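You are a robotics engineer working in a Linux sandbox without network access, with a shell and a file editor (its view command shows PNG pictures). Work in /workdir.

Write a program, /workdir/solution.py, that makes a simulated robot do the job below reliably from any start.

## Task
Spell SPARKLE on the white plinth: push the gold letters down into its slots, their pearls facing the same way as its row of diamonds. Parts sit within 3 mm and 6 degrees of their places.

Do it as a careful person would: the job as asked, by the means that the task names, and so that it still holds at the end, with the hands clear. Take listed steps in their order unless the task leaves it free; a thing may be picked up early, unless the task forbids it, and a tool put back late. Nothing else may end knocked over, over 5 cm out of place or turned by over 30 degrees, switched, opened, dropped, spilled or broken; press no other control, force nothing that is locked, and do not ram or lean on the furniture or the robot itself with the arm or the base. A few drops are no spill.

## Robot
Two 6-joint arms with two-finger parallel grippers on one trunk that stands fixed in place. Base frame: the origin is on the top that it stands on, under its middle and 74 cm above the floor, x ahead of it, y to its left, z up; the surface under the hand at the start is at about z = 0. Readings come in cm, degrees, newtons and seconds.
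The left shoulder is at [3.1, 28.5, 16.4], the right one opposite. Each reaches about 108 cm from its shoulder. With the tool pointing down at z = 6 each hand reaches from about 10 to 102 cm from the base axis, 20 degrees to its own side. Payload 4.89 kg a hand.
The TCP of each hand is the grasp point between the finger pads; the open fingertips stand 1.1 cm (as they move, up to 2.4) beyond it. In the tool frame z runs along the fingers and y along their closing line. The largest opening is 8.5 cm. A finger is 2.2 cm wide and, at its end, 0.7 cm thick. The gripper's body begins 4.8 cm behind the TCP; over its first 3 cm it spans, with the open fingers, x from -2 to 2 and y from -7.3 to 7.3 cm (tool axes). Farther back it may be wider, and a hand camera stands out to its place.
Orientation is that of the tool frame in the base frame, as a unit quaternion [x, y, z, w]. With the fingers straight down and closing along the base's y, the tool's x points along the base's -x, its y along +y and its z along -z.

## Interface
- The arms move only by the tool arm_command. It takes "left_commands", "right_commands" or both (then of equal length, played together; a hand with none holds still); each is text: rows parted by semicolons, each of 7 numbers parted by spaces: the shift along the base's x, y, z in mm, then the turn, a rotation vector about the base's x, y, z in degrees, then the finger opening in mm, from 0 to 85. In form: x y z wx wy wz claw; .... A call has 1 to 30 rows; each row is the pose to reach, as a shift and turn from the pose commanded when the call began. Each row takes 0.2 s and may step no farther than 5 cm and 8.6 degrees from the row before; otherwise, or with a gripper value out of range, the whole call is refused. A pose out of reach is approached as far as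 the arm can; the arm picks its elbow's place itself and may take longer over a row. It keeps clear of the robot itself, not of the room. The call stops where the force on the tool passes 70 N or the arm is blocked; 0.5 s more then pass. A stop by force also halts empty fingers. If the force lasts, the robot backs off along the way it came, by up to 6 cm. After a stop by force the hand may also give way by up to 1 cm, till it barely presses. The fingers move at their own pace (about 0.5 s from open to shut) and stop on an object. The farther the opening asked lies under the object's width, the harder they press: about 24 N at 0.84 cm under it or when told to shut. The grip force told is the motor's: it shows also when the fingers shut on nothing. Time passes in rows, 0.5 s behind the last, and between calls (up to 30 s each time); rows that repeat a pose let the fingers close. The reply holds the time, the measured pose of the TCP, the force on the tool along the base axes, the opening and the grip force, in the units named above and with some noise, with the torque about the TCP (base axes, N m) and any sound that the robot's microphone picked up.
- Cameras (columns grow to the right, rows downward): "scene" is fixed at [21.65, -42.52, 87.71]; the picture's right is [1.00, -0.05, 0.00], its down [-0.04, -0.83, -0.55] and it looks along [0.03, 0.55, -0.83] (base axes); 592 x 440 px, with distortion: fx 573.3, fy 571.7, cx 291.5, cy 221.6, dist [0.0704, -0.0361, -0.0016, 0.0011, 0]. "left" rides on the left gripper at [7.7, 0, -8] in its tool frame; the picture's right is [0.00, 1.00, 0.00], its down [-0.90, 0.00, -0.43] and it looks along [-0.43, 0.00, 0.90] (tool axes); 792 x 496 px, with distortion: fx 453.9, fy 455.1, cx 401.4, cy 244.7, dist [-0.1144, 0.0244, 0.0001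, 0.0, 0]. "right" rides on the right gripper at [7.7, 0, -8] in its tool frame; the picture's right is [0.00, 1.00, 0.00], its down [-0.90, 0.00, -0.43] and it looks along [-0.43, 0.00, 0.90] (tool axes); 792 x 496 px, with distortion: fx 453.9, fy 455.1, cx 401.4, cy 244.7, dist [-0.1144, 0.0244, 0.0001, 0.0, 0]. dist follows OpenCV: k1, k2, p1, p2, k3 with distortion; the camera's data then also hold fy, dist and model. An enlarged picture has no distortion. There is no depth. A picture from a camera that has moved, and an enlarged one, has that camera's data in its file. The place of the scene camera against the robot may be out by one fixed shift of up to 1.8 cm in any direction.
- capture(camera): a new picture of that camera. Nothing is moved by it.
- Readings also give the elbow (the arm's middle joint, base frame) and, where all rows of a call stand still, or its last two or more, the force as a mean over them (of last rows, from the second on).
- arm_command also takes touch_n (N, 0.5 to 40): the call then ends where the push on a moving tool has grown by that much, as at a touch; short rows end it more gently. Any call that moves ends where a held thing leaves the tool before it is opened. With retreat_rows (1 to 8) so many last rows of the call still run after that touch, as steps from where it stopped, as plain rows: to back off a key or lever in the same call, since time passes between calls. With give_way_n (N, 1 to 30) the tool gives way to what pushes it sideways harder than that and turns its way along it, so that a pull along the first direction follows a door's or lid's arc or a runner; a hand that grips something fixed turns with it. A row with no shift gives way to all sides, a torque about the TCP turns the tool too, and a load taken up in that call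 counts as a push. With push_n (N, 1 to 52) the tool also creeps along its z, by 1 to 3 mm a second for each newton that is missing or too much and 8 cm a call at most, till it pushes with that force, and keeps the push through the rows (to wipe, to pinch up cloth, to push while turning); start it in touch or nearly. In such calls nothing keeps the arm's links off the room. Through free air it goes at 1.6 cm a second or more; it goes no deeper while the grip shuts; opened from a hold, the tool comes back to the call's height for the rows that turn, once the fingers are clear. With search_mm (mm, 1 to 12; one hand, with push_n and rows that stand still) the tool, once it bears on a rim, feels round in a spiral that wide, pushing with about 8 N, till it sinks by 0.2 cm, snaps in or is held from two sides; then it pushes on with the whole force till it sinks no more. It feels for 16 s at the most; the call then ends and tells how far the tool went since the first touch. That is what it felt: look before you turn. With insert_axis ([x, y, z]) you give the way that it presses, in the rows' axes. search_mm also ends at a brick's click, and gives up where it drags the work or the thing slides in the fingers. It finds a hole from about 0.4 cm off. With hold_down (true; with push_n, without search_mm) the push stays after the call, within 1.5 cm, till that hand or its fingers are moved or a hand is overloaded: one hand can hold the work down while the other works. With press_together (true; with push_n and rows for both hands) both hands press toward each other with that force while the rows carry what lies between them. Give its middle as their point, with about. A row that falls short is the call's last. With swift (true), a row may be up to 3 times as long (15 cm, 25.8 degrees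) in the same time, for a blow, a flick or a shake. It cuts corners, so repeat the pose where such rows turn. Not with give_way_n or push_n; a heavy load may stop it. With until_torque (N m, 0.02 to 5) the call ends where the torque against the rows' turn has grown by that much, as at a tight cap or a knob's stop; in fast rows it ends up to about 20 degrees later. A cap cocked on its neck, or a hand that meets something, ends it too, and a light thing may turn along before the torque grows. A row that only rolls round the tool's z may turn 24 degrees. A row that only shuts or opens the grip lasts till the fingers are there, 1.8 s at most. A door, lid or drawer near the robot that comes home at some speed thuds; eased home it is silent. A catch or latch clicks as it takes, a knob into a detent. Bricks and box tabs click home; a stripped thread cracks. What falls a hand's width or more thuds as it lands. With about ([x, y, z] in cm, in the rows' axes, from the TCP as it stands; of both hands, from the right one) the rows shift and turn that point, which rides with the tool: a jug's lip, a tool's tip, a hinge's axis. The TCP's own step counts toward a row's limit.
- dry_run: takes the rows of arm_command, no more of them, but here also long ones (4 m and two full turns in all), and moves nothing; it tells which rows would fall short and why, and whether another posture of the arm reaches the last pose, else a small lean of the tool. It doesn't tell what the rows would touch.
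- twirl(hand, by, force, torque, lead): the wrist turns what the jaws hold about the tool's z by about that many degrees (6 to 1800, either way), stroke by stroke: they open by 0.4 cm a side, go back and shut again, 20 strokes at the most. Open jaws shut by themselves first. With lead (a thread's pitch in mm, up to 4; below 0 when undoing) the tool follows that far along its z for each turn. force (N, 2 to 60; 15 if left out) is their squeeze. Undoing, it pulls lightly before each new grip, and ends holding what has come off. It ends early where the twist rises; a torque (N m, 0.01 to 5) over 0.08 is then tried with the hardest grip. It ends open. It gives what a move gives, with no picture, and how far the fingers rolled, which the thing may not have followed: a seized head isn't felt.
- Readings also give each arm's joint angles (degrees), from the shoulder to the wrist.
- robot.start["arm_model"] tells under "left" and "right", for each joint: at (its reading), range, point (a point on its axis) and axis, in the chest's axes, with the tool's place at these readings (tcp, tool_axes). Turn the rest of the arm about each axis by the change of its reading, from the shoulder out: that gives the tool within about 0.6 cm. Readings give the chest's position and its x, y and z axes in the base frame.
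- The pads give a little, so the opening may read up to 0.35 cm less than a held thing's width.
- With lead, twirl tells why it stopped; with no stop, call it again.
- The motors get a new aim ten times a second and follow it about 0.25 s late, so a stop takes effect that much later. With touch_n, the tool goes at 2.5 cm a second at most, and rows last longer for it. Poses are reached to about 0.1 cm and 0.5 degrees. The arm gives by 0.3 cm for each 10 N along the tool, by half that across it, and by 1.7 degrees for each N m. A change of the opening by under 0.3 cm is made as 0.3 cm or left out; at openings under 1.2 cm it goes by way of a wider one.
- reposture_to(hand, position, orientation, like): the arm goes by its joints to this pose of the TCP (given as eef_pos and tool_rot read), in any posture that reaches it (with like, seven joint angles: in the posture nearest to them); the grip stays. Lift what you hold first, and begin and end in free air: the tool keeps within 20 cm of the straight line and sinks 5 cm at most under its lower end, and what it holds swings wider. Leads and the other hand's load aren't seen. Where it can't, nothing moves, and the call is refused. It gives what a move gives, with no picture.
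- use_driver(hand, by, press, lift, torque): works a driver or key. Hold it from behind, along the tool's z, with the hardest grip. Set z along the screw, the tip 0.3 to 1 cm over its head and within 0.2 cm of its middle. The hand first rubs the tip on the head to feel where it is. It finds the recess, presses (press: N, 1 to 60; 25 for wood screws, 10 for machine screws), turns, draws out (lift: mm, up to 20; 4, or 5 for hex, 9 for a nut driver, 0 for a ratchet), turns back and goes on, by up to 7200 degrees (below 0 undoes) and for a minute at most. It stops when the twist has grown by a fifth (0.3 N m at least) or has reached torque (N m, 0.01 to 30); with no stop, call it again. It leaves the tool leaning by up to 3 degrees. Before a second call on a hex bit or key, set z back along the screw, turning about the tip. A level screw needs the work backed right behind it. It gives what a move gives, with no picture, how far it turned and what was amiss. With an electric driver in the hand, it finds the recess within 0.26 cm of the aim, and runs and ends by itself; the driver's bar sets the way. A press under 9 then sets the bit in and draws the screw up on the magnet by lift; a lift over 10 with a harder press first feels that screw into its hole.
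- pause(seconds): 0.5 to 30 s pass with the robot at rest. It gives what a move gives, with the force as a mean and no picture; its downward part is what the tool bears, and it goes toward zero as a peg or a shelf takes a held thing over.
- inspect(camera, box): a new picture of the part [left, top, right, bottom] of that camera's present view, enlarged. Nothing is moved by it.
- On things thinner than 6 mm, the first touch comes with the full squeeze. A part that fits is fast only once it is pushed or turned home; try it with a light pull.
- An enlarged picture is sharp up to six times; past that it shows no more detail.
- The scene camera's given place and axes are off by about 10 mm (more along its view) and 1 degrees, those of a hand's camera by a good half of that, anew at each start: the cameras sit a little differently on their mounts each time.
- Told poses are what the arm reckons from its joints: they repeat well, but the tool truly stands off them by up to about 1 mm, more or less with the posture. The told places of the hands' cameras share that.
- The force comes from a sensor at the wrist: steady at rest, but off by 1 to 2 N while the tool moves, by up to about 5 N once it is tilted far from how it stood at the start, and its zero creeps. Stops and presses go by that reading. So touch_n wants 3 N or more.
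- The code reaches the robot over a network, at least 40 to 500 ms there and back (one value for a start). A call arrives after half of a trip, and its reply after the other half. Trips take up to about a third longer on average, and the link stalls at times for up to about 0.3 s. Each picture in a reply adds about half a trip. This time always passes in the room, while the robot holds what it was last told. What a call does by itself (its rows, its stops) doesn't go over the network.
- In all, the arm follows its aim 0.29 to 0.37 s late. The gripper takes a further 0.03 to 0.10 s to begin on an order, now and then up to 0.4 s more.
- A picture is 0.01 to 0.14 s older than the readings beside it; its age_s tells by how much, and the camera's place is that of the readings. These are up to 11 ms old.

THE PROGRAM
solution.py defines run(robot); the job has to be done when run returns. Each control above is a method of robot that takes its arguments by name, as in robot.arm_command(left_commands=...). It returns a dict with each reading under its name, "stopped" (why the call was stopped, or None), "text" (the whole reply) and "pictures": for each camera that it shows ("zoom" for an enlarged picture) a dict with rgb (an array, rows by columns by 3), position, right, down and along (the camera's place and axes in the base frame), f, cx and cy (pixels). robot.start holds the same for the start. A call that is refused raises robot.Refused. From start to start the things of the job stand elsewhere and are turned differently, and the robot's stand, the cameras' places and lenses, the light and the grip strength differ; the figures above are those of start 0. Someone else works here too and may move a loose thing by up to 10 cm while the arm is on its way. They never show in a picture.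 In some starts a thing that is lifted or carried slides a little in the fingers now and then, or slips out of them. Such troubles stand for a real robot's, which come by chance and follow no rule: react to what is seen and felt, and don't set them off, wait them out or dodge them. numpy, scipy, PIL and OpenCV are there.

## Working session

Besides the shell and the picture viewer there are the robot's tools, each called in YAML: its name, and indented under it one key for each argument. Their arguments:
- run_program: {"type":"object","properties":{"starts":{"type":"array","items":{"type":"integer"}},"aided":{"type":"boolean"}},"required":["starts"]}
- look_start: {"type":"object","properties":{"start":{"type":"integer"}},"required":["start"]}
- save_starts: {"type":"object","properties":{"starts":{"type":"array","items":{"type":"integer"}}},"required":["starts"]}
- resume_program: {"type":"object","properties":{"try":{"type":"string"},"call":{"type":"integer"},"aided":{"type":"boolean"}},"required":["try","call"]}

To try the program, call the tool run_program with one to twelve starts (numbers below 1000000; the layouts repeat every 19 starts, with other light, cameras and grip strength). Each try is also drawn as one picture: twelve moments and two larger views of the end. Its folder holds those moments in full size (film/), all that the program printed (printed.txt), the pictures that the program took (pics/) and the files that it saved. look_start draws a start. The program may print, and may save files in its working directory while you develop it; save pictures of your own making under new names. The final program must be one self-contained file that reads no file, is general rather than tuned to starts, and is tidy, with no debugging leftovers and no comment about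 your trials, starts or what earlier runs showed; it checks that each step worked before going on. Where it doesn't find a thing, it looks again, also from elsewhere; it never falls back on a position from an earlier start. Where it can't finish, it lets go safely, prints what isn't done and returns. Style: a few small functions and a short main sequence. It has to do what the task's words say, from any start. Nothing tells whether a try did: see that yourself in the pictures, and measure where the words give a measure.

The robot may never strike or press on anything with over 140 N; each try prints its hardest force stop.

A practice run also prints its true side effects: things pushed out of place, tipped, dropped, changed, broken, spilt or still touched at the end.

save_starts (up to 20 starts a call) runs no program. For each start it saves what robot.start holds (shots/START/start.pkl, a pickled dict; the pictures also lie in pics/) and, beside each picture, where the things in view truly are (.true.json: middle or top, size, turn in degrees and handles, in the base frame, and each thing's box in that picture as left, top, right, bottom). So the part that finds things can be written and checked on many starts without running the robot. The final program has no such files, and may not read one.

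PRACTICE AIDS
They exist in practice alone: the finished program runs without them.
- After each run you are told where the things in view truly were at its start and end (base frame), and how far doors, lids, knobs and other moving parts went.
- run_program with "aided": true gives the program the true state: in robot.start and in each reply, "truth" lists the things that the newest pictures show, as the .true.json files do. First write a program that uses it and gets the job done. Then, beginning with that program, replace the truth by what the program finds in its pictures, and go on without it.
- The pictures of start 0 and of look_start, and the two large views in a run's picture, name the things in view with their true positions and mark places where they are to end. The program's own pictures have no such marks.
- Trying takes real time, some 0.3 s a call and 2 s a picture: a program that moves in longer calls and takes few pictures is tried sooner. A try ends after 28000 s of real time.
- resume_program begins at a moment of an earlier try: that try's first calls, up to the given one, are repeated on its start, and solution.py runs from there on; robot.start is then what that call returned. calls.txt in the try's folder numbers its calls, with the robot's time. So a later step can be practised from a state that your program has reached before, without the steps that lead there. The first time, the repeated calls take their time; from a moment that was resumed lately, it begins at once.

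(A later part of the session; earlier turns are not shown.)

run_program:
  starts: [308,315,316,317,318,319,320,321,322,323]

```text
start 308: the program ran to its end; ended at 663 s after 312 calls; force stops 0; side effects: none; picture: runs/025_start308/film.png
truly, at the start (base frame, cm): white plinth middle [31.2, 17.5, 1.4], turned -158.0 degrees; gold s-shaped letter middle [38.6, 3.1, 2.0], turned -84.0 degrees; gold p-shaped letter middle [27.5, -16.9, 4.4], turned -90.0 degrees; gold a-shaped letter middle [27.3, 52.2, 4.4], turned -92.0 degrees; gold r-shaped letter middle [43.8, -14.7, 0.6], turned -101.0 degrees; gold k-shaped letter middle [36.3, 53.5, 4.4], turned -92.0 degrees; gold l-shaped letter middle [20.2, -15.3, 0.7], turned -151.0 degrees; gold e-shaped letter middle [39.9, 39.7, 2.1], turned -105.0 degrees
truly, at the end (base frame, cm): white plinth middle [31.2, 17.5, 1.4], turned -158.0 degrees; gold s-shaped letter middle [45.2, 23.1, 5.2], turned -158.0 degrees; gold p-shaped letter middle [40.5, 21.3, 5.2], turned -158.0 degrees; gold a-shaped letter middle [35.9, 19.4, 5.2], turned -158.0 degrees; gold r-shaped letter middle [31.3, 17.5, 5.2], turned -158.0 degrees; gold k-shaped letter middle [26.6, 15.7, 5.2], turned -158.0 degrees; gold l-shaped letter middle [22.0, 13.8, 5.2], turned -158.0 degrees; gold e-shaped letter middle [17.3, 11.9, 5.2], turned -158.0 degrees
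SPARKLE stands complete.

start 315: the program ran to its end; ended at 744 s after 316 calls; force stops 0; side effects: none; picture: runs/025_start315/film.png
truly, at the start (base frame, cm): white plinth middle [25.5, 22.8, 1.4], turned 40.0 degrees; gold s-shaped letter middle [36.5, -10.3, 4.4], turned -90.0 degrees; gold p-shaped letter middle [27.5, -11.9, 4.4], turned -90.0 degrees; gold a-shaped letter middle [17.4, 50.5, 0.6], turned 134.0 degrees; gold r-shaped letter middle [47.6, -4.8, 0.7], turned 104.0 degrees; gold k-shaped letter middle [36.5, 55.9, 4.4], turned -90.0 degrees; gold l-shaped letter middle [44.7, -16.0, 0.7], turned 53.0 degrees; gold e-shaped letter middle [49.5, 59.3, 0.6], turned -50.0 degrees; letter stand middle [32.0, -7.5, 1.0], turned -90.0 degrees; letter stand middle [32.0, 51.5, 1.0], turned -90.0 degrees
truly, at the end (base frame, cm): white plinth middle [25.5, 22.8, 1.4], turned 40.0 degrees; gold s-shaped letter middle [13.9, 13.2, 5.2], turned 39.0 degrees; gold p-shaped letter middle [17.8, 16.4, 5.2], turned 40.0 degrees; gold a-shaped letter middle [21.6, 19.6, 5.2], turned 40.0 degrees; gold r-shaped letter middle [25.5, 22.8, 5.2], turned 40.0 degrees; gold k-shaped letter middle [29.3, 26.0, 5.2], turned 40.0 degrees; gold l-shaped letter middle [33.2, 29.2, 5.2], turned 40.0 degrees; gold e-shaped letter middle [37.0, 32.4, 5.2], turned 40.0 degrees
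SPARKLE stands complete.

start 316: the program ran to its end; ended at 1001 s after 410 calls; force stops 0; side effects: none; picture: runs/025_start316/film.png
truly, at the start (base frame, cm): white plinth middle [27.4, 16.3, 1.4], turned -35.0 degrees; gold s-shaped letter middle [46.6, -18.1, 0.7], turned 75.0 degrees; gold p-shaped letter middle [23.7, -12.7, 2.8], turned 73.0 degrees; gold a-shaped letter middle [31.2, 60.6, 0.7], turned -177.0 degrees; gold r-shaped letter middle [36.2, -27.7, 0.7], turned -8.0 degrees; gold k-shaped letter middle [36.5, 50.9, 4.4], turned -90.0 degrees; gold l-shaped letter middle [27.5, -9.7, 4.4], turned -89.0 degrees; gold e-shaped letter middle [15.2, 55.1, 0.6], turned 94.0 degrees; letter stand middle [32.0, -12.5, 1.0], turned -90.0 degrees; letter stand middle [32.0, 46.5, 1.0], turned -90.0 degrees; gold t-shaped letter middle [27.5, 42.1, 4.4], turned -90.0 degrees
truly, at the end (base frame, cm): white plinth middle [27.4, 16.3, 1.4], turned -35.0 degrees; gold s-shaped letter middle [15.1, 24.9, 5.2], turned -35.0 degrees; gold p-shaped letter middle [19.2, 22.0, 5.2], turned -35.0 degrees; gold a-shaped letter middle [23.3, 19.1, 5.2], turned -35.0 degrees; gold r-shaped letter middle [27.4, 16.3, 5.2], turned -35.0 degrees; gold k-shaped letter middle [31.6, 13.4, 5.2], turned -35.0 degrees; gold l-shaped letter middle [35.6, 10.5, 5.2], turned -35.0 degrees; gold e-shaped letter middle [39.7, 7.6, 5.2], turned -35.0 degrees
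SPARKLE stands complete.

start 317: the program ran to its end; ended at 649 s after 303 calls; force stops 0; side effects: none; picture: runs/025_start317/film.png
truly, at the start (base frame, cm): white plinth middle [29.2, 13.7, 1.4], turned 23.0 degrees; gold s-shaped letter middle [21.8, -1.0, 0.7], turned 171.0 degrees; gold p-shaped letter middle [31.6, -25.0, 0.7], turned -13.0 degrees; gold a-shaped letter middle [46.1, 43.8, 0.6], turned -91.0 degrees; gold r-shaped letter middle [26.8, -1.7, 1.6], turned 0.0 degrees; gold k-shaped letter middle [36.8, 51.4, 4.4], turned -95.0 degrees; gold l-shaped letter middle [27.5, -9.8, 4.4], turned -90.0 degrees; gold e-shaped letter middle [36.1, 44.2, 4.4], turned -95.0 degrees
truly, at the end (base frame, cm): white plinth middle [29.2, 13.7, 1.4], turned 23.0 degrees; gold s-shaped letter middle [15.3, 8.0, 5.2], turned 22.0 degrees; gold p-shaped letter middle [19.9, 9.9, 5.2], turned 23.0 degrees; gold a-shaped letter middle [24.5, 11.8, 5.2], turned 22.0 degrees; gold r-shaped letter middle [29.2, 13.7, 5.2], turned 23.0 degrees; gold k-shaped letter middle [33.8, 15.6, 5.2], turned 23.0 degrees; gold l-shaped letter middle [38.4, 17.6, 5.2], turned 22.0 degrees; gold e-shaped letter middle [43.0, 19.5, 5.2], turned 23.0 degrees; gold t-shaped letter middle [27.0, 43.4, 4.4], turned -95.0 degrees; letter stand middle [31.9, 47.4, 1.0], turned -95.0 degrees
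SPARKLE stands complete.

start 318: the program ran to its end; ended at 864 s after 373 calls; force stops 0; side effects: none; picture: runs/025_start318/film.png
truly, at the start (base frame, cm): white plinth middle [25.6, 21.1, 1.4], turned -126.0 degrees; gold s-shaped letter middle [36.5, -10.3, 4.4], turned -90.0 degrees; gold p-shaped letter middle [25.4, -16.3, 2.0], turned 84.0 degrees; gold a-shaped letter middle [21.5, 44.2, 0.7], turned 149.0 degrees; gold r-shaped letter middle [47.3, -3.7, 0.6], turned -123.0 degrees; gold k-shaped letter middle [47.6, 59.3, 0.7], turned 88.0 degrees; gold l-shaped letter middle [36.1, -20.9, 0.6], turned -146.0 degrees; gold e-shaped letter middle [48.8, 48.4, 0.7], turned 44.0 degrees; letter stand middle [32.0, -7.5, 1.0], turned -90.0 degrees; letter stand middle [32.0, 51.5, 1.0], turned -90.0 degrees
truly, at the end (base frame, cm): white plinth middle [25.6, 21.1, 1.4], turned -126.0 degrees; gold s-shaped letter middle [34.5, 33.1, 5.2], turned -127.0 degrees; gold p-shaped letter middle [31.5, 29.1, 5.2], turned -126.0 degrees; gold a-shaped letter middle [28.5, 25.1, 5.2], turned -126.0 degrees; gold r-shaped letter middle [25.6, 21.1, 5.2], turned -126.0 degrees; gold k-shaped letter middle [22.6, 17.1, 5.2], turned -127.0 degrees; gold l-shaped letter middle [19.6, 13.0, 5.2], turned -127.0 degrees; gold e-shaped letter middle [16.7, 9.0, 5.2], turned -127.0 degrees
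SPARKLE stands complete.

start 319: the program ran to its end; ended at 928 s after 424 calls; force stops 0; side effects: none; picture: runs/025_start319/film.png
truly, at the start (base frame, cm): white plinth middle [20.4, 27.9, 1.4], turned -9.0 degrees; gold s-shaped letter middle [31.5, -10.3, 4.4], turned -90.0 degrees; gold p-shaped letter middle [22.4, 4.0, 0.7], turned 165.0 degrees; gold r-shaped letter middle [31.5, -3.1, 4.4], turned -90.0 degrees; gold k-shaped letter middle [36.3, 65.3, 0.7], turned 141.0 degrees; gold l-shaped letter middle [22.5, -4.7, 4.4], turned -90.0 degrees; gold e-shaped letter middle [40.9, 47.8, 2.1], turned -179.0 degrees; letter stand middle [27.0, 51.5, 1.0], turned -90.0 degrees; gold t-shaped letter middle [22.5, 47.1, 4.4], turned -90.0 degrees; letter stand middle [27.0, -7.5, 1.0], turned -90.0 degrees
truly, at the end (base frame, cm): white plinth middle [20.4, 27.9, 1.4], turned -9.0 degrees; gold s-shaped letter middle [5.6, 30.1, 5.2], turned -9.0 degrees; gold p-shaped letter middle [10.5, 29.4, 5.2], turned -9.0 degrees; gold a-shaped letter middle [15.5, 28.7, 5.2], turned -9.0 degrees; gold r-shaped letter middle [20.4, 27.8, 5.2], turned -9.0 degrees; gold k-shaped letter middle [25.3, 27.1, 5.2], turned -9.0 degrees; gold l-shaped letter middle [30.3, 26.3, 5.2], turned -9.0 degrees; gold e-shaped letter middle [35.2, 25.5, 5.2], turned -9.0 degrees
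SPARKLE stands complete.

start 320: the program ran to its end; ended at 604 s after 294 calls; force stops 0; side effects: none; picture: runs/025_start320/film.png
truly, at the start (base frame, cm): white plinth middle [35.0, 6.5, 1.4], turned 161.0 degrees; gold s-shaped letter middle [44.6, -11.0, 0.7], turned 94.0 degrees; gold p-shaped letter middle [21.7, -13.3, 2.1], turned -71.0 degrees; gold a-shaped letter middle [46.8, 39.5, 0.7], turned 127.0 degrees; gold r-shaped letter middle [35.8, -11.5, 4.4], turned -90.0 degrees; gold k-shaped letter middle [36.5, 45.9, 4.4], turned -90.0 degrees; gold l-shaped letter middle [26.8, -13.0, 4.4], turned -90.0 degrees; gold e-shaped letter middle [36.5, 38.7, 4.4], turned -90.0 degrees; gold t-shaped letter middle [27.5, 37.1, 4.4], turned -90.0 degrees; letter stand middle [31.3, -15.9, 1.0], turned -90.0 degrees; letter stand middle [32.0, 41.5, 1.0], turned -90.0 degrees
truly, at the end (base frame, cm): white plinth middle [35.0, 6.5, 1.4], turned 161.0 degrees; gold s-shaped letter middle [49.2, 1.7, 5.2], turned 161.0 degrees; gold p-shaped letter middle [44.5, 3.3, 5.2], turned 161.0 degrees; gold a-shaped letter middle [39.7, 4.9, 5.2], turned 161.0 degrees; gold r-shaped letter middle [35.0, 6.5, 5.2], turned 161.0 degrees; gold k-shaped letter middle [30.3, 8.2, 5.2], turned 161.0 degrees; gold l-shaped letter middle [25.5, 9.8, 5.2], turned 161.0 degrees; gold e-shaped letter middle [20.8, 11.4, 5.2], turned 161.0 degrees; gold t-shaped letter middle [27.5, 37.1, 4.4], turned -90.0 degrees; letter stand middle [31.3, -15.9, 1.0], turned -90.0 degrees
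SPARKLE stands complete.

start 321: the program ran to its end; ended at 575 s after 278 calls; force stops 0; side effects: none; picture: runs/025_start321/film.png
truly, at the start (base frame, cm): white plinth middle [27.6, 25.4, 1.4], turned -17.0 degrees; gold s-shaped letter middle [36.1, -16.3, 3.6], turned -113.0 degrees; gold p-shaped letter middle [22.5, -11.9, 4.4], turned -90.0 degrees; gold a-shaped letter middle [22.6, 54.7, 4.4], turned -97.0 degrees; gold r-shaped letter middle [31.5, -3.1, 4.4], turned -90.0 degrees; gold k-shaped letter middle [31.8, 55.2, 4.4], turned -97.0 degrees; gold e-shaped letter middle [30.9, 48.1, 4.4], turned -97.0 degrees; letter stand middle [27.0, -7.5, 1.0], turned -90.0 degrees
truly, at the end (base frame, cm): white plinth middle [27.6, 25.4, 1.4], turned -17.0 degrees; gold s-shaped letter middle [13.2, 29.7, 5.2], turned -17.0 degrees; gold p-shaped letter middle [18.0, 28.2, 5.2], turned -17.0 degrees; gold a-shaped letter middle [22.8, 26.8, 5.2], turned -16.0 degrees; gold r-shaped letter middle [27.5, 25.4, 5.2], turned -16.0 degrees; gold k-shaped letter middle [32.3, 23.9, 5.2], turned -16.0 degrees; gold l-shaped letter middle [37.1, 22.5, 5.2], turned -17.0 degrees; gold e-shaped letter middle [41.9, 21.0, 5.2], turned -17.0 degrees
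SPARKLE stands complete.

start 322: the program ran to its end; ended at 724 s after 345 calls; force stops 0; side effects: none; picture: runs/025_start322/film.png
truly, at the start (base frame, cm): white plinth middle [24.5, 17.3, 1.4], turned -84.0 degrees; gold s-shaped letter middle [46.7, -10.7, 0.6], turned -50.0 degrees; gold p-shaped letter middle [27.5, -16.9, 4.4], turned -90.0 degrees; gold a-shaped letter middle [27.5, 49.3, 4.4], turned -90.0 degrees; gold r-shaped letter middle [36.5, -8.1, 4.4], turned -90.0 degrees; gold k-shaped letter middle [25.6, 58.4, 0.7], turned -178.0 degrees; gold l-shaped letter middle [19.2, -19.3, 0.6], turned 95.0 degrees; gold e-shaped letter middle [36.5, 43.7, 4.4], turned -90.0 degrees; letter stand middle [32.0, -12.5, 1.0], turned -90.0 degrees
truly, at the end (base frame, cm): white plinth middle [24.5, 17.3, 1.4], turned -84.0 degrees; gold s-shaped letter middle [22.9, 32.2, 5.2], turned -84.0 degrees; gold p-shaped letter middle [23.4, 27.2, 5.2], turned -84.0 degrees; gold a-shaped letter middle [24.0, 22.2, 5.2], turned -83.0 degrees; gold r-shaped letter middle [24.5, 17.3, 5.2], turned -84.0 degrees; gold k-shaped letter middle [25.1, 12.3, 5.2], turned -83.0 degrees; gold l-shaped letter middle [25.6, 7.4, 5.2], turned -84.0 degrees; gold e-shaped letter middle [26.2, 2.4, 5.2], turned -84.0 degrees
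SPARKLE stands complete.

start 323: the program ran to its end; ended at 738 s after 301 calls; force stops 0; side effects: none; picture: runs/025_start323/film.png
truly, at the start (base frame, cm): white plinth middle [23.1, 14.7, 1.4], turned -168.0 degrees; gold s-shaped letter middle [31.5, -15.3, 4.4], turned -90.0 degrees; gold p-shaped letter middle [22.5, -16.9, 4.4], turned -90.0 degrees; gold a-shaped letter middle [22.0, 50.8, 4.4], turned -90.0 degrees; gold r-shaped letter middle [11.9, -8.6, 0.6], turned 86.0 degrees; gold k-shaped letter middle [31.0, 52.4, 4.4], turned -90.0 degrees; gold l-shaped letter middle [19.0, -3.7, 3.6], turned -2.0 degrees; gold e-shaped letter middle [25.4, 37.2, 2.1], turned -157.0 degrees
truly, at the end (base frame, cm): white plinth middle [23.1, 14.7, 1.4], turned -168.0 degrees; gold s-shaped letter middle [37.8, 17.8, 5.2], turned -168.0 degrees; gold p-shaped letter middle [32.9, 16.8, 5.2], turned -168.0 degrees; gold a-shaped letter middle [28.0, 15.7, 5.2], turned -168.0 degrees; gold r-shaped letter middle [23.1, 14.7, 5.2], turned -168.0 degrees; gold k-shaped letter middle [18.2, 13.7, 5.2], turned -169.0 degrees; gold l-shaped letter middle [13.3, 12.6, 5.2], turned -168.0 degrees; gold e-shaped letter middle [8.5, 11.6, 5.2], turned -168.0 degrees; letter stand middle [27.1, -12.5, 1.0], turned -90.0 degrees; gold t-shaped letter middle [22.2, 45.1, 4.4], turned -92.0 degrees
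SPARKLE stands complete.
```

```bash
cd /workdir; ls; cat dev/sum.sh; dev/sum.sh 025 2>&1 | head -150
```

```text
dev
old
pics
runs
shots
solution.py
src
start0
trace.txt
v
#!/bin/bash
cd /workdir
for d in runs/$1*; do echo == $d; grep -E "Setback|Not done|complete|END|Traceback|Error|SHORT|REFUSED|put_down|Could" $d/trace.txt | cut -c1-170 | uniq -c; done
== runs/025_start308
      1 SPARKLE stands complete.
      1  312  663.1  END cpu 47
== runs/025_start315
      1   14   26.9   SHORT P([25.24, 42.24, 37.01] r[-41.4, -164.1, -15.3]) t: 26.9
      1 SPARKLE stands complete.
      1  316  744.3  END cpu 44
== runs/025_start316
      1 Setback: the left hand did not get a proper grip on A
      1 Setback: E slipped out of the left hand
      1 SPARKLE stands complete.
      1  410 1001.0  END cpu 57
== runs/025_start317
      1 SPARKLE stands complete.
      1  303  649.4  END cpu 50
== runs/025_start318
      1   14   24.2   SHORT P([25.24, 42.24, 37.01] r[-41.4, -164.1, -15.3]) t: 24.2
      1  285  657.6    SHORT P([16.92, 30.62, 3.82] r[50.2, -137.1, -38.1]) t: 657.6
      1 Setback: no letter lay within the fingers' reach
      1 SPARKLE stands complete.
      1  373  863.7  END cpu 63
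== runs/025_start319
      1  209  474.5    SHORT P([32.68, 35.91, 3.83] r[-124.9, -79.9, 19.2]) t: 474.5
      1 Setback: no letter lay within the fingers' reach
      2 Setback: the plinth is not where it was
      1 SPARKLE stands complete.
      1  424  928.0  END cpu 71
== runs/025_start320
      1 SPARKLE stands complete.
      1  294  604.2  END cpu 49
== runs/025_start321
      1   14   24.2   SHORT P([25.24, 42.24, 37.01] r[-41.4, -164.1, -15.3]) t: 24.2
      1 SPARKLE stands complete.
      1  278  575.0  END cpu 45
== runs/025_start322
      1 Setback: K slipped out of the left hand
      1 SPARKLE stands complete.
      1  345  724.1  END cpu 58
== runs/025_start323
      1 SPARKLE stands complete.
      1  301  737.9  END cpu 64
```

```bash
cd /workdir; wc -l src/*; cat dev/build.sh; cat src/a_geom.py src/b_arm.py src/c_shape.py
```

```text
   90 src/a_geom.py
  114 src/b_arm.py
  131 src/c_shape.py
  258 src/d_move.py
  180 src/e_view.py
  101 src/f_fit.py
  178 src/g_find.py
  194 src/h_letters.py
  191 src/i_grips.py
  295 src/j_do.py
 1732 total
#!/bin/bash
cd /workdir
if [ "$1" = final ]; then cat src/*.py > solution.py; else cat src/*.py dev/x_debug.py > solution.py; fi
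python3 -c "import solution" && wc -l solution.py
"""Spell SPARKLE on the plinth.

The hand cameras find the plinth, the stands and the letters. Each letter is picked up, passed
to the other hand if it needs a new grip, and lowered into its slot. Lengths are in cm, angles
in degrees and poses are 4 x 4 matrices. A letter's frame has x along its foot bar, y towards
its back and z up from the bar's underside; the plinth's frame is that of its middle letter.
"""
from collections import deque, namedtuple
from contextlib import suppress
from dataclasses import dataclass, field, replace
from functools import cache, cached_property
from itertools import product

import cv2
import numpy as np
from scipy import ndimage
from scipy.spatial import KDTree
from scipy.spatial.distance import cdist
from scipy.spatial.transform import Rotation

WORD = "SPARKLE"
HANDS = ("left", "right")
OTHER = {"left": "right", "right": "left"}
X, Y, Z = np.eye(3)


class Trouble(Exception):
    """A step did not work."""


class NoWay(Trouble):
    """A move was not made, for want of a free way."""


# ---------------------------------------------------------------- poses

def pose(position=(0, 0, 0), rotation=np.eye(3)):
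    position, rotation = np.asarray(position, float), np.asarray(rotation, float)
    out = np.zeros(np.broadcast_shapes(position.shape[:-1], rotation.shape[:-2]) + (4, 4))
    out[..., :3, :3], out[..., :3, 3], out[..., 3, 3] = rotation, position, 1
    return out


def turn(vector):
    return Rotation.from_rotvec(vector, degrees=True).as_matrix()


def turn_between(a, b):
    return Rotation.from_matrix(b[..., :3, :3] @ a[:3, :3].T).as_rotvec(degrees=True)


def nudge(step):
    """The pose of a shift and a rotation vector."""
    return pose(step[:3], turn(step[3:6]))


def place(frame, points):
    return np.asarray(points) @ np.swapaxes(frame[..., :3, :3], -1, -2) + frame[..., None, :3, 3]


def dot(a, b):
    return (a * b).sum(-1)


def length(v):
    return np.sqrt(dot(v, v))


def unit(v):
    return v / (length(v)[..., None] + 1e-12)


def bearing(azimuth, elevation):
    azimuth, elevation = np.broadcast_arrays(np.radians(azimuth), np.radians(elevation))
    return np.stack([np.cos(azimuth) * np.cos(elevation), np.sin(azimuth) * np.cos(elevation), np.sin(elevation)], -1)


def heading(frame):
    return np.degrees(np.arctan2(frame[1, 0], frame[0, 0]))


def mismatch(a, b):
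    """The distance and the angle between two poses."""
    return length(a[:3, 3] - b[:3, 3]), length(turn_between(a, b))


inverse = np.linalg.inv
ABOUT_FACE = np.diag([-1., -1, 1, 1])


# ---------------------------------------------------------------- the arms' shape and reach

SHOULDER = np.array([6, 42, 16.4])  # the left arm; the right one is its mirror image
UPPER_ARM, FOREARM, WRIST_ASIDE, WRIST_AHEAD, TOOL = 42.5, 39.2, 13.4, 10.0, 24.2
MIRROR = {"left": np.array([1, 1, 1]), "right": np.array([1, -1, 1])}
JOINT_LOW = np.array([-120, -90, 14, -60, 18, -170])
JOINT_HIGH = np.array([120, 100, 160, 265, 162, 170])
JOINT_COST = np.array([1.5, 1, 1, .6, .6, .3]) / 100
HOME = {"left": np.array([-30., -8, 80, 72, 90, 0]), "right": np.array([-5., -8, 80, 72, 90, 0])}
PARKING = np.array([(pan, lift, bend, lift + bend, 90, 0) for pan in range(-75, 106, 15)
                    for lift, bend in ((-8, 80), (-25, 95), (-5, 50), (-25, 60))], float)
PANS = np.arange(-120, 121, 2)
DRUM = np.insert(SHOULDER - 13.8 * bearing(90 - PANS, 0), 3, 8.8, axis=1)  # a ball round the shoulder's drum, at each pan
POST = np.array([[0, 0, 2, 6.0], [3, 0, 8, 5.0], [-4, 0, 8, 5.0]]
                + [[0, 0, z, 3.5] for z in range(12, 100, 5)])


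def skeleton(hand, joints):
    """Shoulder, elbow, the two wrist points, the shoulder's axis and the tool pose."""
    pan, lift, bend, pitch, swing, roll = np.radians(joints).T[..., None]
    ahead, aside = X * np.cos(pan) - Y * np.sin(pan), X * np.sin(pan) + Y * np.cos(pan)

    def leaning(angle):
        return ahead * np.sin(angle) + Z * np.cos(angle)

    elbow = SHOULDER + UPPER_ARM * leaning(lift)
    wrist = elbow + FOREARM * leaning(lift + bend)
    link = leaning(lift + bend - pitch + np.pi / 2)
    centre = wrist - WRIST_ASIDE * aside + WRIST_AHEAD * link
    z = -leaning(lift + bend - pitch) * np.sin(swing) - aside * np.cos(swing)
    x = np.cross(z, link) * np.sin(roll) - link * np.cos(roll)
    shoulder, elbow, wrist, centre, aside, x, z = (
        v * MIRROR[hand] for v in (SHOULDER + 0 * x, elbow, wrist, centre, aside, x, z))
    tool = pose(centre + TOOL * z, np.stack([x, np.cross(z, x), z], -1))
    return shoulder, elbow, wrist, centre, aside, tool


def joints_for(hand, tool):
    """The joint angles for tool poses, with NaN where a pose is out of reach."""
    x, z, tip = (tool[..., :3, k] * MIRROR[hand] for k in (0, 2, 3))
    centre = tip - TOOL * z - SHOULDER
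    with np.errstate(invalid="ignore", divide="ignore"):
        radius = length(centre[..., :2])
        pan = -np.arctan2(centre[..., 1], centre[..., 0]) - np.arcsin(WRIST_ASIDE / radius)
        aside = X * np.sin(pan)[..., None] + Y * np.cos(pan)[..., None]
        ahead, link = np.cross(aside, Z), unit(np.cross(z, aside))
        wrist = centre - WRIST_AHEAD * link
        out, up = dot(wrist, ahead), wrist[..., 2]
        bend = np.arccos((out**2 + up**2 - UPPER_ARM**2 - FOREARM**2) / (2 * UPPER_ARM * FOREARM))
        lift = np.arctan2(out, up) - np.arctan2(FOREARM * np.sin(bend), UPPER_ARM + FOREARM * np.cos(bend))
        pitch = (lift + bend + np.arctan2(link[..., 2], dot(link, ahead)) + 1.3) % (2 * np.pi) - 1.3
        roll = np.arctan2(dot(x, np.cross(z, link)), -dot(x, link))
        joints = np.degrees(np.stack([pan, lift, bend, pitch, np.arccos(-dot(z, aside)), roll], -1))
    allowed = ((joints > JOINT_LOW) & (joints < JOINT_HIGH)).all(-1) & (radius > WRIST_ASIDE + 2.5)
    return np.where(allowed[..., None], joints, np.nan)


def fingertip(opening):
    """How far the fingertips stand beyond the TCP."""
    return np.sqrt(5.715**2 - (opening / 2 - .5)**2) - 3.3


@cache
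def hand_balls(opening):
    """Balls (x, y, z, radius) that fill the fingers and, the last five, the gripper's body and camera."""
    gap, tip = opening / 2, fingertip(opening)
    finger = [(x, gap + .35, tip - z, .37) for x in (-.75, 0, .75) for z in (.35, 1.05, 1.75, 2.5, 3.3)]
    finger += [(x, gap + .95, tip - z, .4) for x in (-.35, .35) for z in (1, 1.8, 2.6, 3.4)]
    finger += [(x, gap + y, tip - 4.8, 1) for x, y in ((-1, 1), (1, 1), (-.5, 2.4), (.5, 2.4))]
    finger += [(0, y, z, 1.4) for y, z in np.linspace((gap + 2.4, tip - 4.8), (6, -8.3), 4)[1:]]
    finger += [(0, 2, -7.2, 2.4)]
    body = [(0, 0, -12, 4.4), (0, 0, -16, 4.4), (-4.5, 0, -10, 2.8), (8, 0, -9.7, 2.6), (5.3, 0, -11, 1.5)]
    return np.vstack([finger, np.array(finger) * [1, -1, 1, 1], body])


def hands_at(tools, openings):
    return moved_balls(tools, np.array([hand_balls(round(opening, 1)) for opening in openings]))


def moved_balls(frame, balls):
    centres = place(frame, balls[..., :3])
    return np.concatenate([centres, np.broadcast_to(balls[..., 3:], centres.shape[:-1] + (1,))], -1)


def arm_balls(hand, joints):
    """Balls that fill the arm's foot, its upper arm, its forearm and its wrist."""
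    shoulder, elbow, wrist, centre, aside, tool = skeleton(hand, joints)
    along = tool[..., :3, 2]

    def chain(a, b, count, radius):
        centres = np.linspace(a, b, count, axis=-2)
        return np.concatenate([centres, np.full(centres.shape[:-1] + (1,), radius)], -1)

    foot = [chain(shoulder - 14 * Z, shoulder - 14 * Z, 1, 7.8), chain(shoulder - 8 * Z, shoulder + 2 * Z, 3, 6.4),
            chain(shoulder - 6 * aside, shoulder - 15 * aside, 3, 6.4)]
    upper = [chain(shoulder - 13.8 * aside + .12 * (elbow - shoulder), elbow - 13.8 * aside, 8, 5.6)]
    fore = [chain(elbow - 2 * aside, elbow - 15 * aside, 3, 6.2), chain(elbow - .7 * aside, wrist, 9, 4.4)]
    bent = wrist - WRIST_ASIDE * aside
    end = [chain(wrist + aside, bent, 4, 4.5), chain(1.15 * bent - .15 * centre, centre, 3, 4.5),
           chain(centre - 2 * along, centre + 5 * along, 3, 4.5)]
    return [np.concatenate(part, -2) for part in (foot, upper, fore, end)]


def ball_gap(a, b):
    """The least gap between two sets of balls, for each of a's postures. Long lists are halved, to spare memory."""
    if a.ndim > 2 and len(a) > 100:
        return np.concatenate([*map(ball_gap, np.array_split(a, 2), np.array_split(b, 2) if b.ndim > 2 else (b, b))])
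    if b.ndim == 2:
        apart = cdist(a[..., :3].reshape(-1, 3), b[:, :3]).reshape(a.shape[:-1] + (-1,))
    else:
        apart = length(a[..., None, :3] - b[..., None, :, :3])
    return (apart - a[..., 3:] - b[..., None, :, 3]).min((-1, -2))


# ---------------------------------------------------------------- the shapes of the things

STROKE = .475  # half the width of a letter's strokes
BOWL = [(-1.4, 5.5), (.2, 5.5), (1.1, 5.1), (1.45, 4.25), (1.1, 3.37), (.2, 3), (-1.4, 3)]
STEM = [(-1.4, .55), (-1.4, 5.5)]
STROKES = {
    "S": [[(1.3, 4.7), (.75, 5.3), (0, 5.5), (-.75, 5.3), (-1.3, 4.6), (-1.1, 3.65), (0, 3.2), (1.1, 2.75),
           (1.3, 1.75), (.75, 1.1), (0, .9), (-.75, 1.1), (-1.3, 1.7)]],
    "P": [STEM, BOWL],
    "A": [[(-1.5, .55), (-.17, 5.5), (.17, 5.5), (1.5, .55)], [(-1, 2.25), (1, 2.25)]],
    "R": [STEM, BOWL, [(-.1, 3), (1.35, .55)]],
    "K": [STEM, [(1.3, 5.5), (-1.1, 3)], [(-.45, 3.6), (1.35, .55)]],
    "L": [STEM, [(-1.4, .92), (1.45, .92)]],
    "E": [STEM, [(-1.4, 5.5), (1.45, 5.5)], [(-1.4, 3.2), (.9, 3.2)], [(-1.4, .92), (1.45, .92)]],
    "T": [[(0, .55), (0, 5.5)], [(-1.45, 5.5), (1.45, 5.5)]],
}
LETTER_BALLS = np.array([(x, 0, z, .9) for x in (-1.5, 0, 1.5) for z in np.linspace(-.5, 5.3, 5)])
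SIZES = {"plinth": (36, 7, 2.8), "stand": (15.6, 16, 2)}  # their frames lie in the middle of the top
LEEWAY = {"plinth": (.1, .1, 0), "stand": (.6, .4, 0)}  # for how roughly their places are known
SLOTS = 5.0 * np.arange(-3, 4)
SLOT = (2.12, .92)
SEATS = {letter: pose(x * X) for letter, x in zip(WORD, SLOTS)}


def rectangle(left, right, low, high):
    return np.array([(left, low), (right, low), (right, high), (left, high)], float)


def capsule(a, b, radius):
    angles = np.arctan2(b[1] - a[1], b[0] - a[0]) + np.radians(np.linspace(-90, 90, 6))
    cap = radius * np.c_[np.cos(angles), np.sin(angles)]
    return np.vstack([b + cap, a - cap])


def segments(letter):
    return [np.array(pair) for line in STROKES[letter] for pair in zip(line, line[1:])]


def prisms(letter):
    """A letter as convex outlines in (x, z), each with half its thickness."""
    foot = [(rectangle(-2.2, 2.2, 0, .45), .7), (rectangle(-1, 1, -1.05, 0), .4), (rectangle(-.9, .9, -1.2, -1), .3)]
    return foot + [(capsule(a, b, STROKE), .5) for a, b in segments(letter)]


def upright(flat, y=0.):
    return np.insert(flat, 1, y, axis=-1)


def spaced(a, b, step):
    count = max(round(length(b - a) / step), 1)
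    return a + (np.arange(count)[:, None] + .5) / count * (b - a)


def border(outline, step):
    """Points along an anticlockwise outline, each with the outward normal there."""
    sides = zip(outline, np.roll(outline, -1, 0))
    return np.array([(p, unit(b - a)[::-1] * [1, -1]) for a, b in sides for p in spaced(a, b, step)])


@cache
def letter_edges(letter):
    """Points on a letter's edges, each with the normals of the two faces that meet there."""
    edges = []
    for outline, half in prisms(letter):
        for side in (-1, 1):
            edges += [(upright(p, side * half), upright(n), side * Y) for p, n in border(outline, .25)]
        normals = border(outline, 99)[:, 1]
        for p, n, m in zip(outline, normals, np.roll(normals, 1, 0)):
            edges += [(upright(p, y * half), upright(n), upright(m)) for y in (-.6, -.2, .2, .6)]
    return np.array(edges)


@cache
def hulls_of(name):
    """The corners of the convex pieces of the plinth or of a letter, its ridges of pearls among them."""
    if name == "plinth":
        return [np.array([*product((x - 3.2, x + 3.2), (-3.7, 3.7), (-2.8, .1))]) for x in SLOTS]
    hulls = [np.vstack([upright(outline, -half), upright(outline, half)]) for outline, half in prisms(name)]
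    return hulls + [upright(capsule(a, b, .12), -.74) for a, b in segments(name)]


@cache
def letter_core(letter):
    """Points along the middle of a letter's strokes and of its bar."""
    return upright(np.vstack([spaced(a, b, .9) for a, b in segments(letter) + [np.array([(-2.3, .2), (2.3, .2)])]]))


@cache
def letter_map(letter):
    """The distance from a letter's outline, on a half-millimetre grid that begins at (-6, -5)."""
    outside = np.ones((300, 240), np.uint8)
    for outline, _ in prisms(letter):
        cv2.fillConvexPoly(outside, np.round(20 * (outline + [6, 5])).astype(np.int32), 0)
    return cv2.distanceTransform(outside, cv2.DIST_L2, cv2.DIST_MASK_PRECISE) / 20


def letter_gap(letter, points):
    """How far points, given in a letter's frame, are from it."""
    flat = points[..., ::2] + [6, 5]
    within = np.clip(flat, 0, [11.9, 14.9])
    column, row = np.moveaxis((20 * within + .5).astype(int), -1, 0)
    return np.hypot(letter_map(letter)[row, column] + length(flat - within), np.maximum(np.abs(points[..., 1]) - .7, 0))


@cache
def block_edges(kind):
    """Like letter_edges: the rim of a block's top, and the rims of the plinth's slots."""
    long, wide, _ = np.array(SIZES[kind]) / 2
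    rims = [border(rectangle(-long, long, -wide, wide), 1)]
    if kind == "plinth":
        rims += [border(rectangle(x - SLOT[0] / 2, x + SLOT[0] / 2, -SLOT[1] / 2, SLOT[1] / 2)[::-1], .3) for x in SLOTS]
    return np.array([((*p, 0), (*n, 0), Z) for p, n in np.vstack(rims)])


def box_of(name, frame):
    """The middle and the half sizes of the box round a thing."""
    if name in STROKES:
        return frame @ pose(2.4 * Z), np.array([2.2, .7, 3.6])
    half = np.array(SIZES[name.split()[0]]) / 2
    return frame @ pose(-half[2] * Z), half


def thing_gap(name, frame, balls):
    """The least gap between a thing and each set of balls."""
    if name in STROKES:
        return (letter_gap(name, place(inverse(frame), balls[..., :3])) - balls[..., 3]).min(-1)
    centre, half = box_of(name, frame)
    outside = np.abs(place(inverse(centre), balls[..., :3])) - half - LEEWAY[name.split()[0]]
    return (length(np.maximum(outside, 0)) - balls[..., 3]).min(-1)
```

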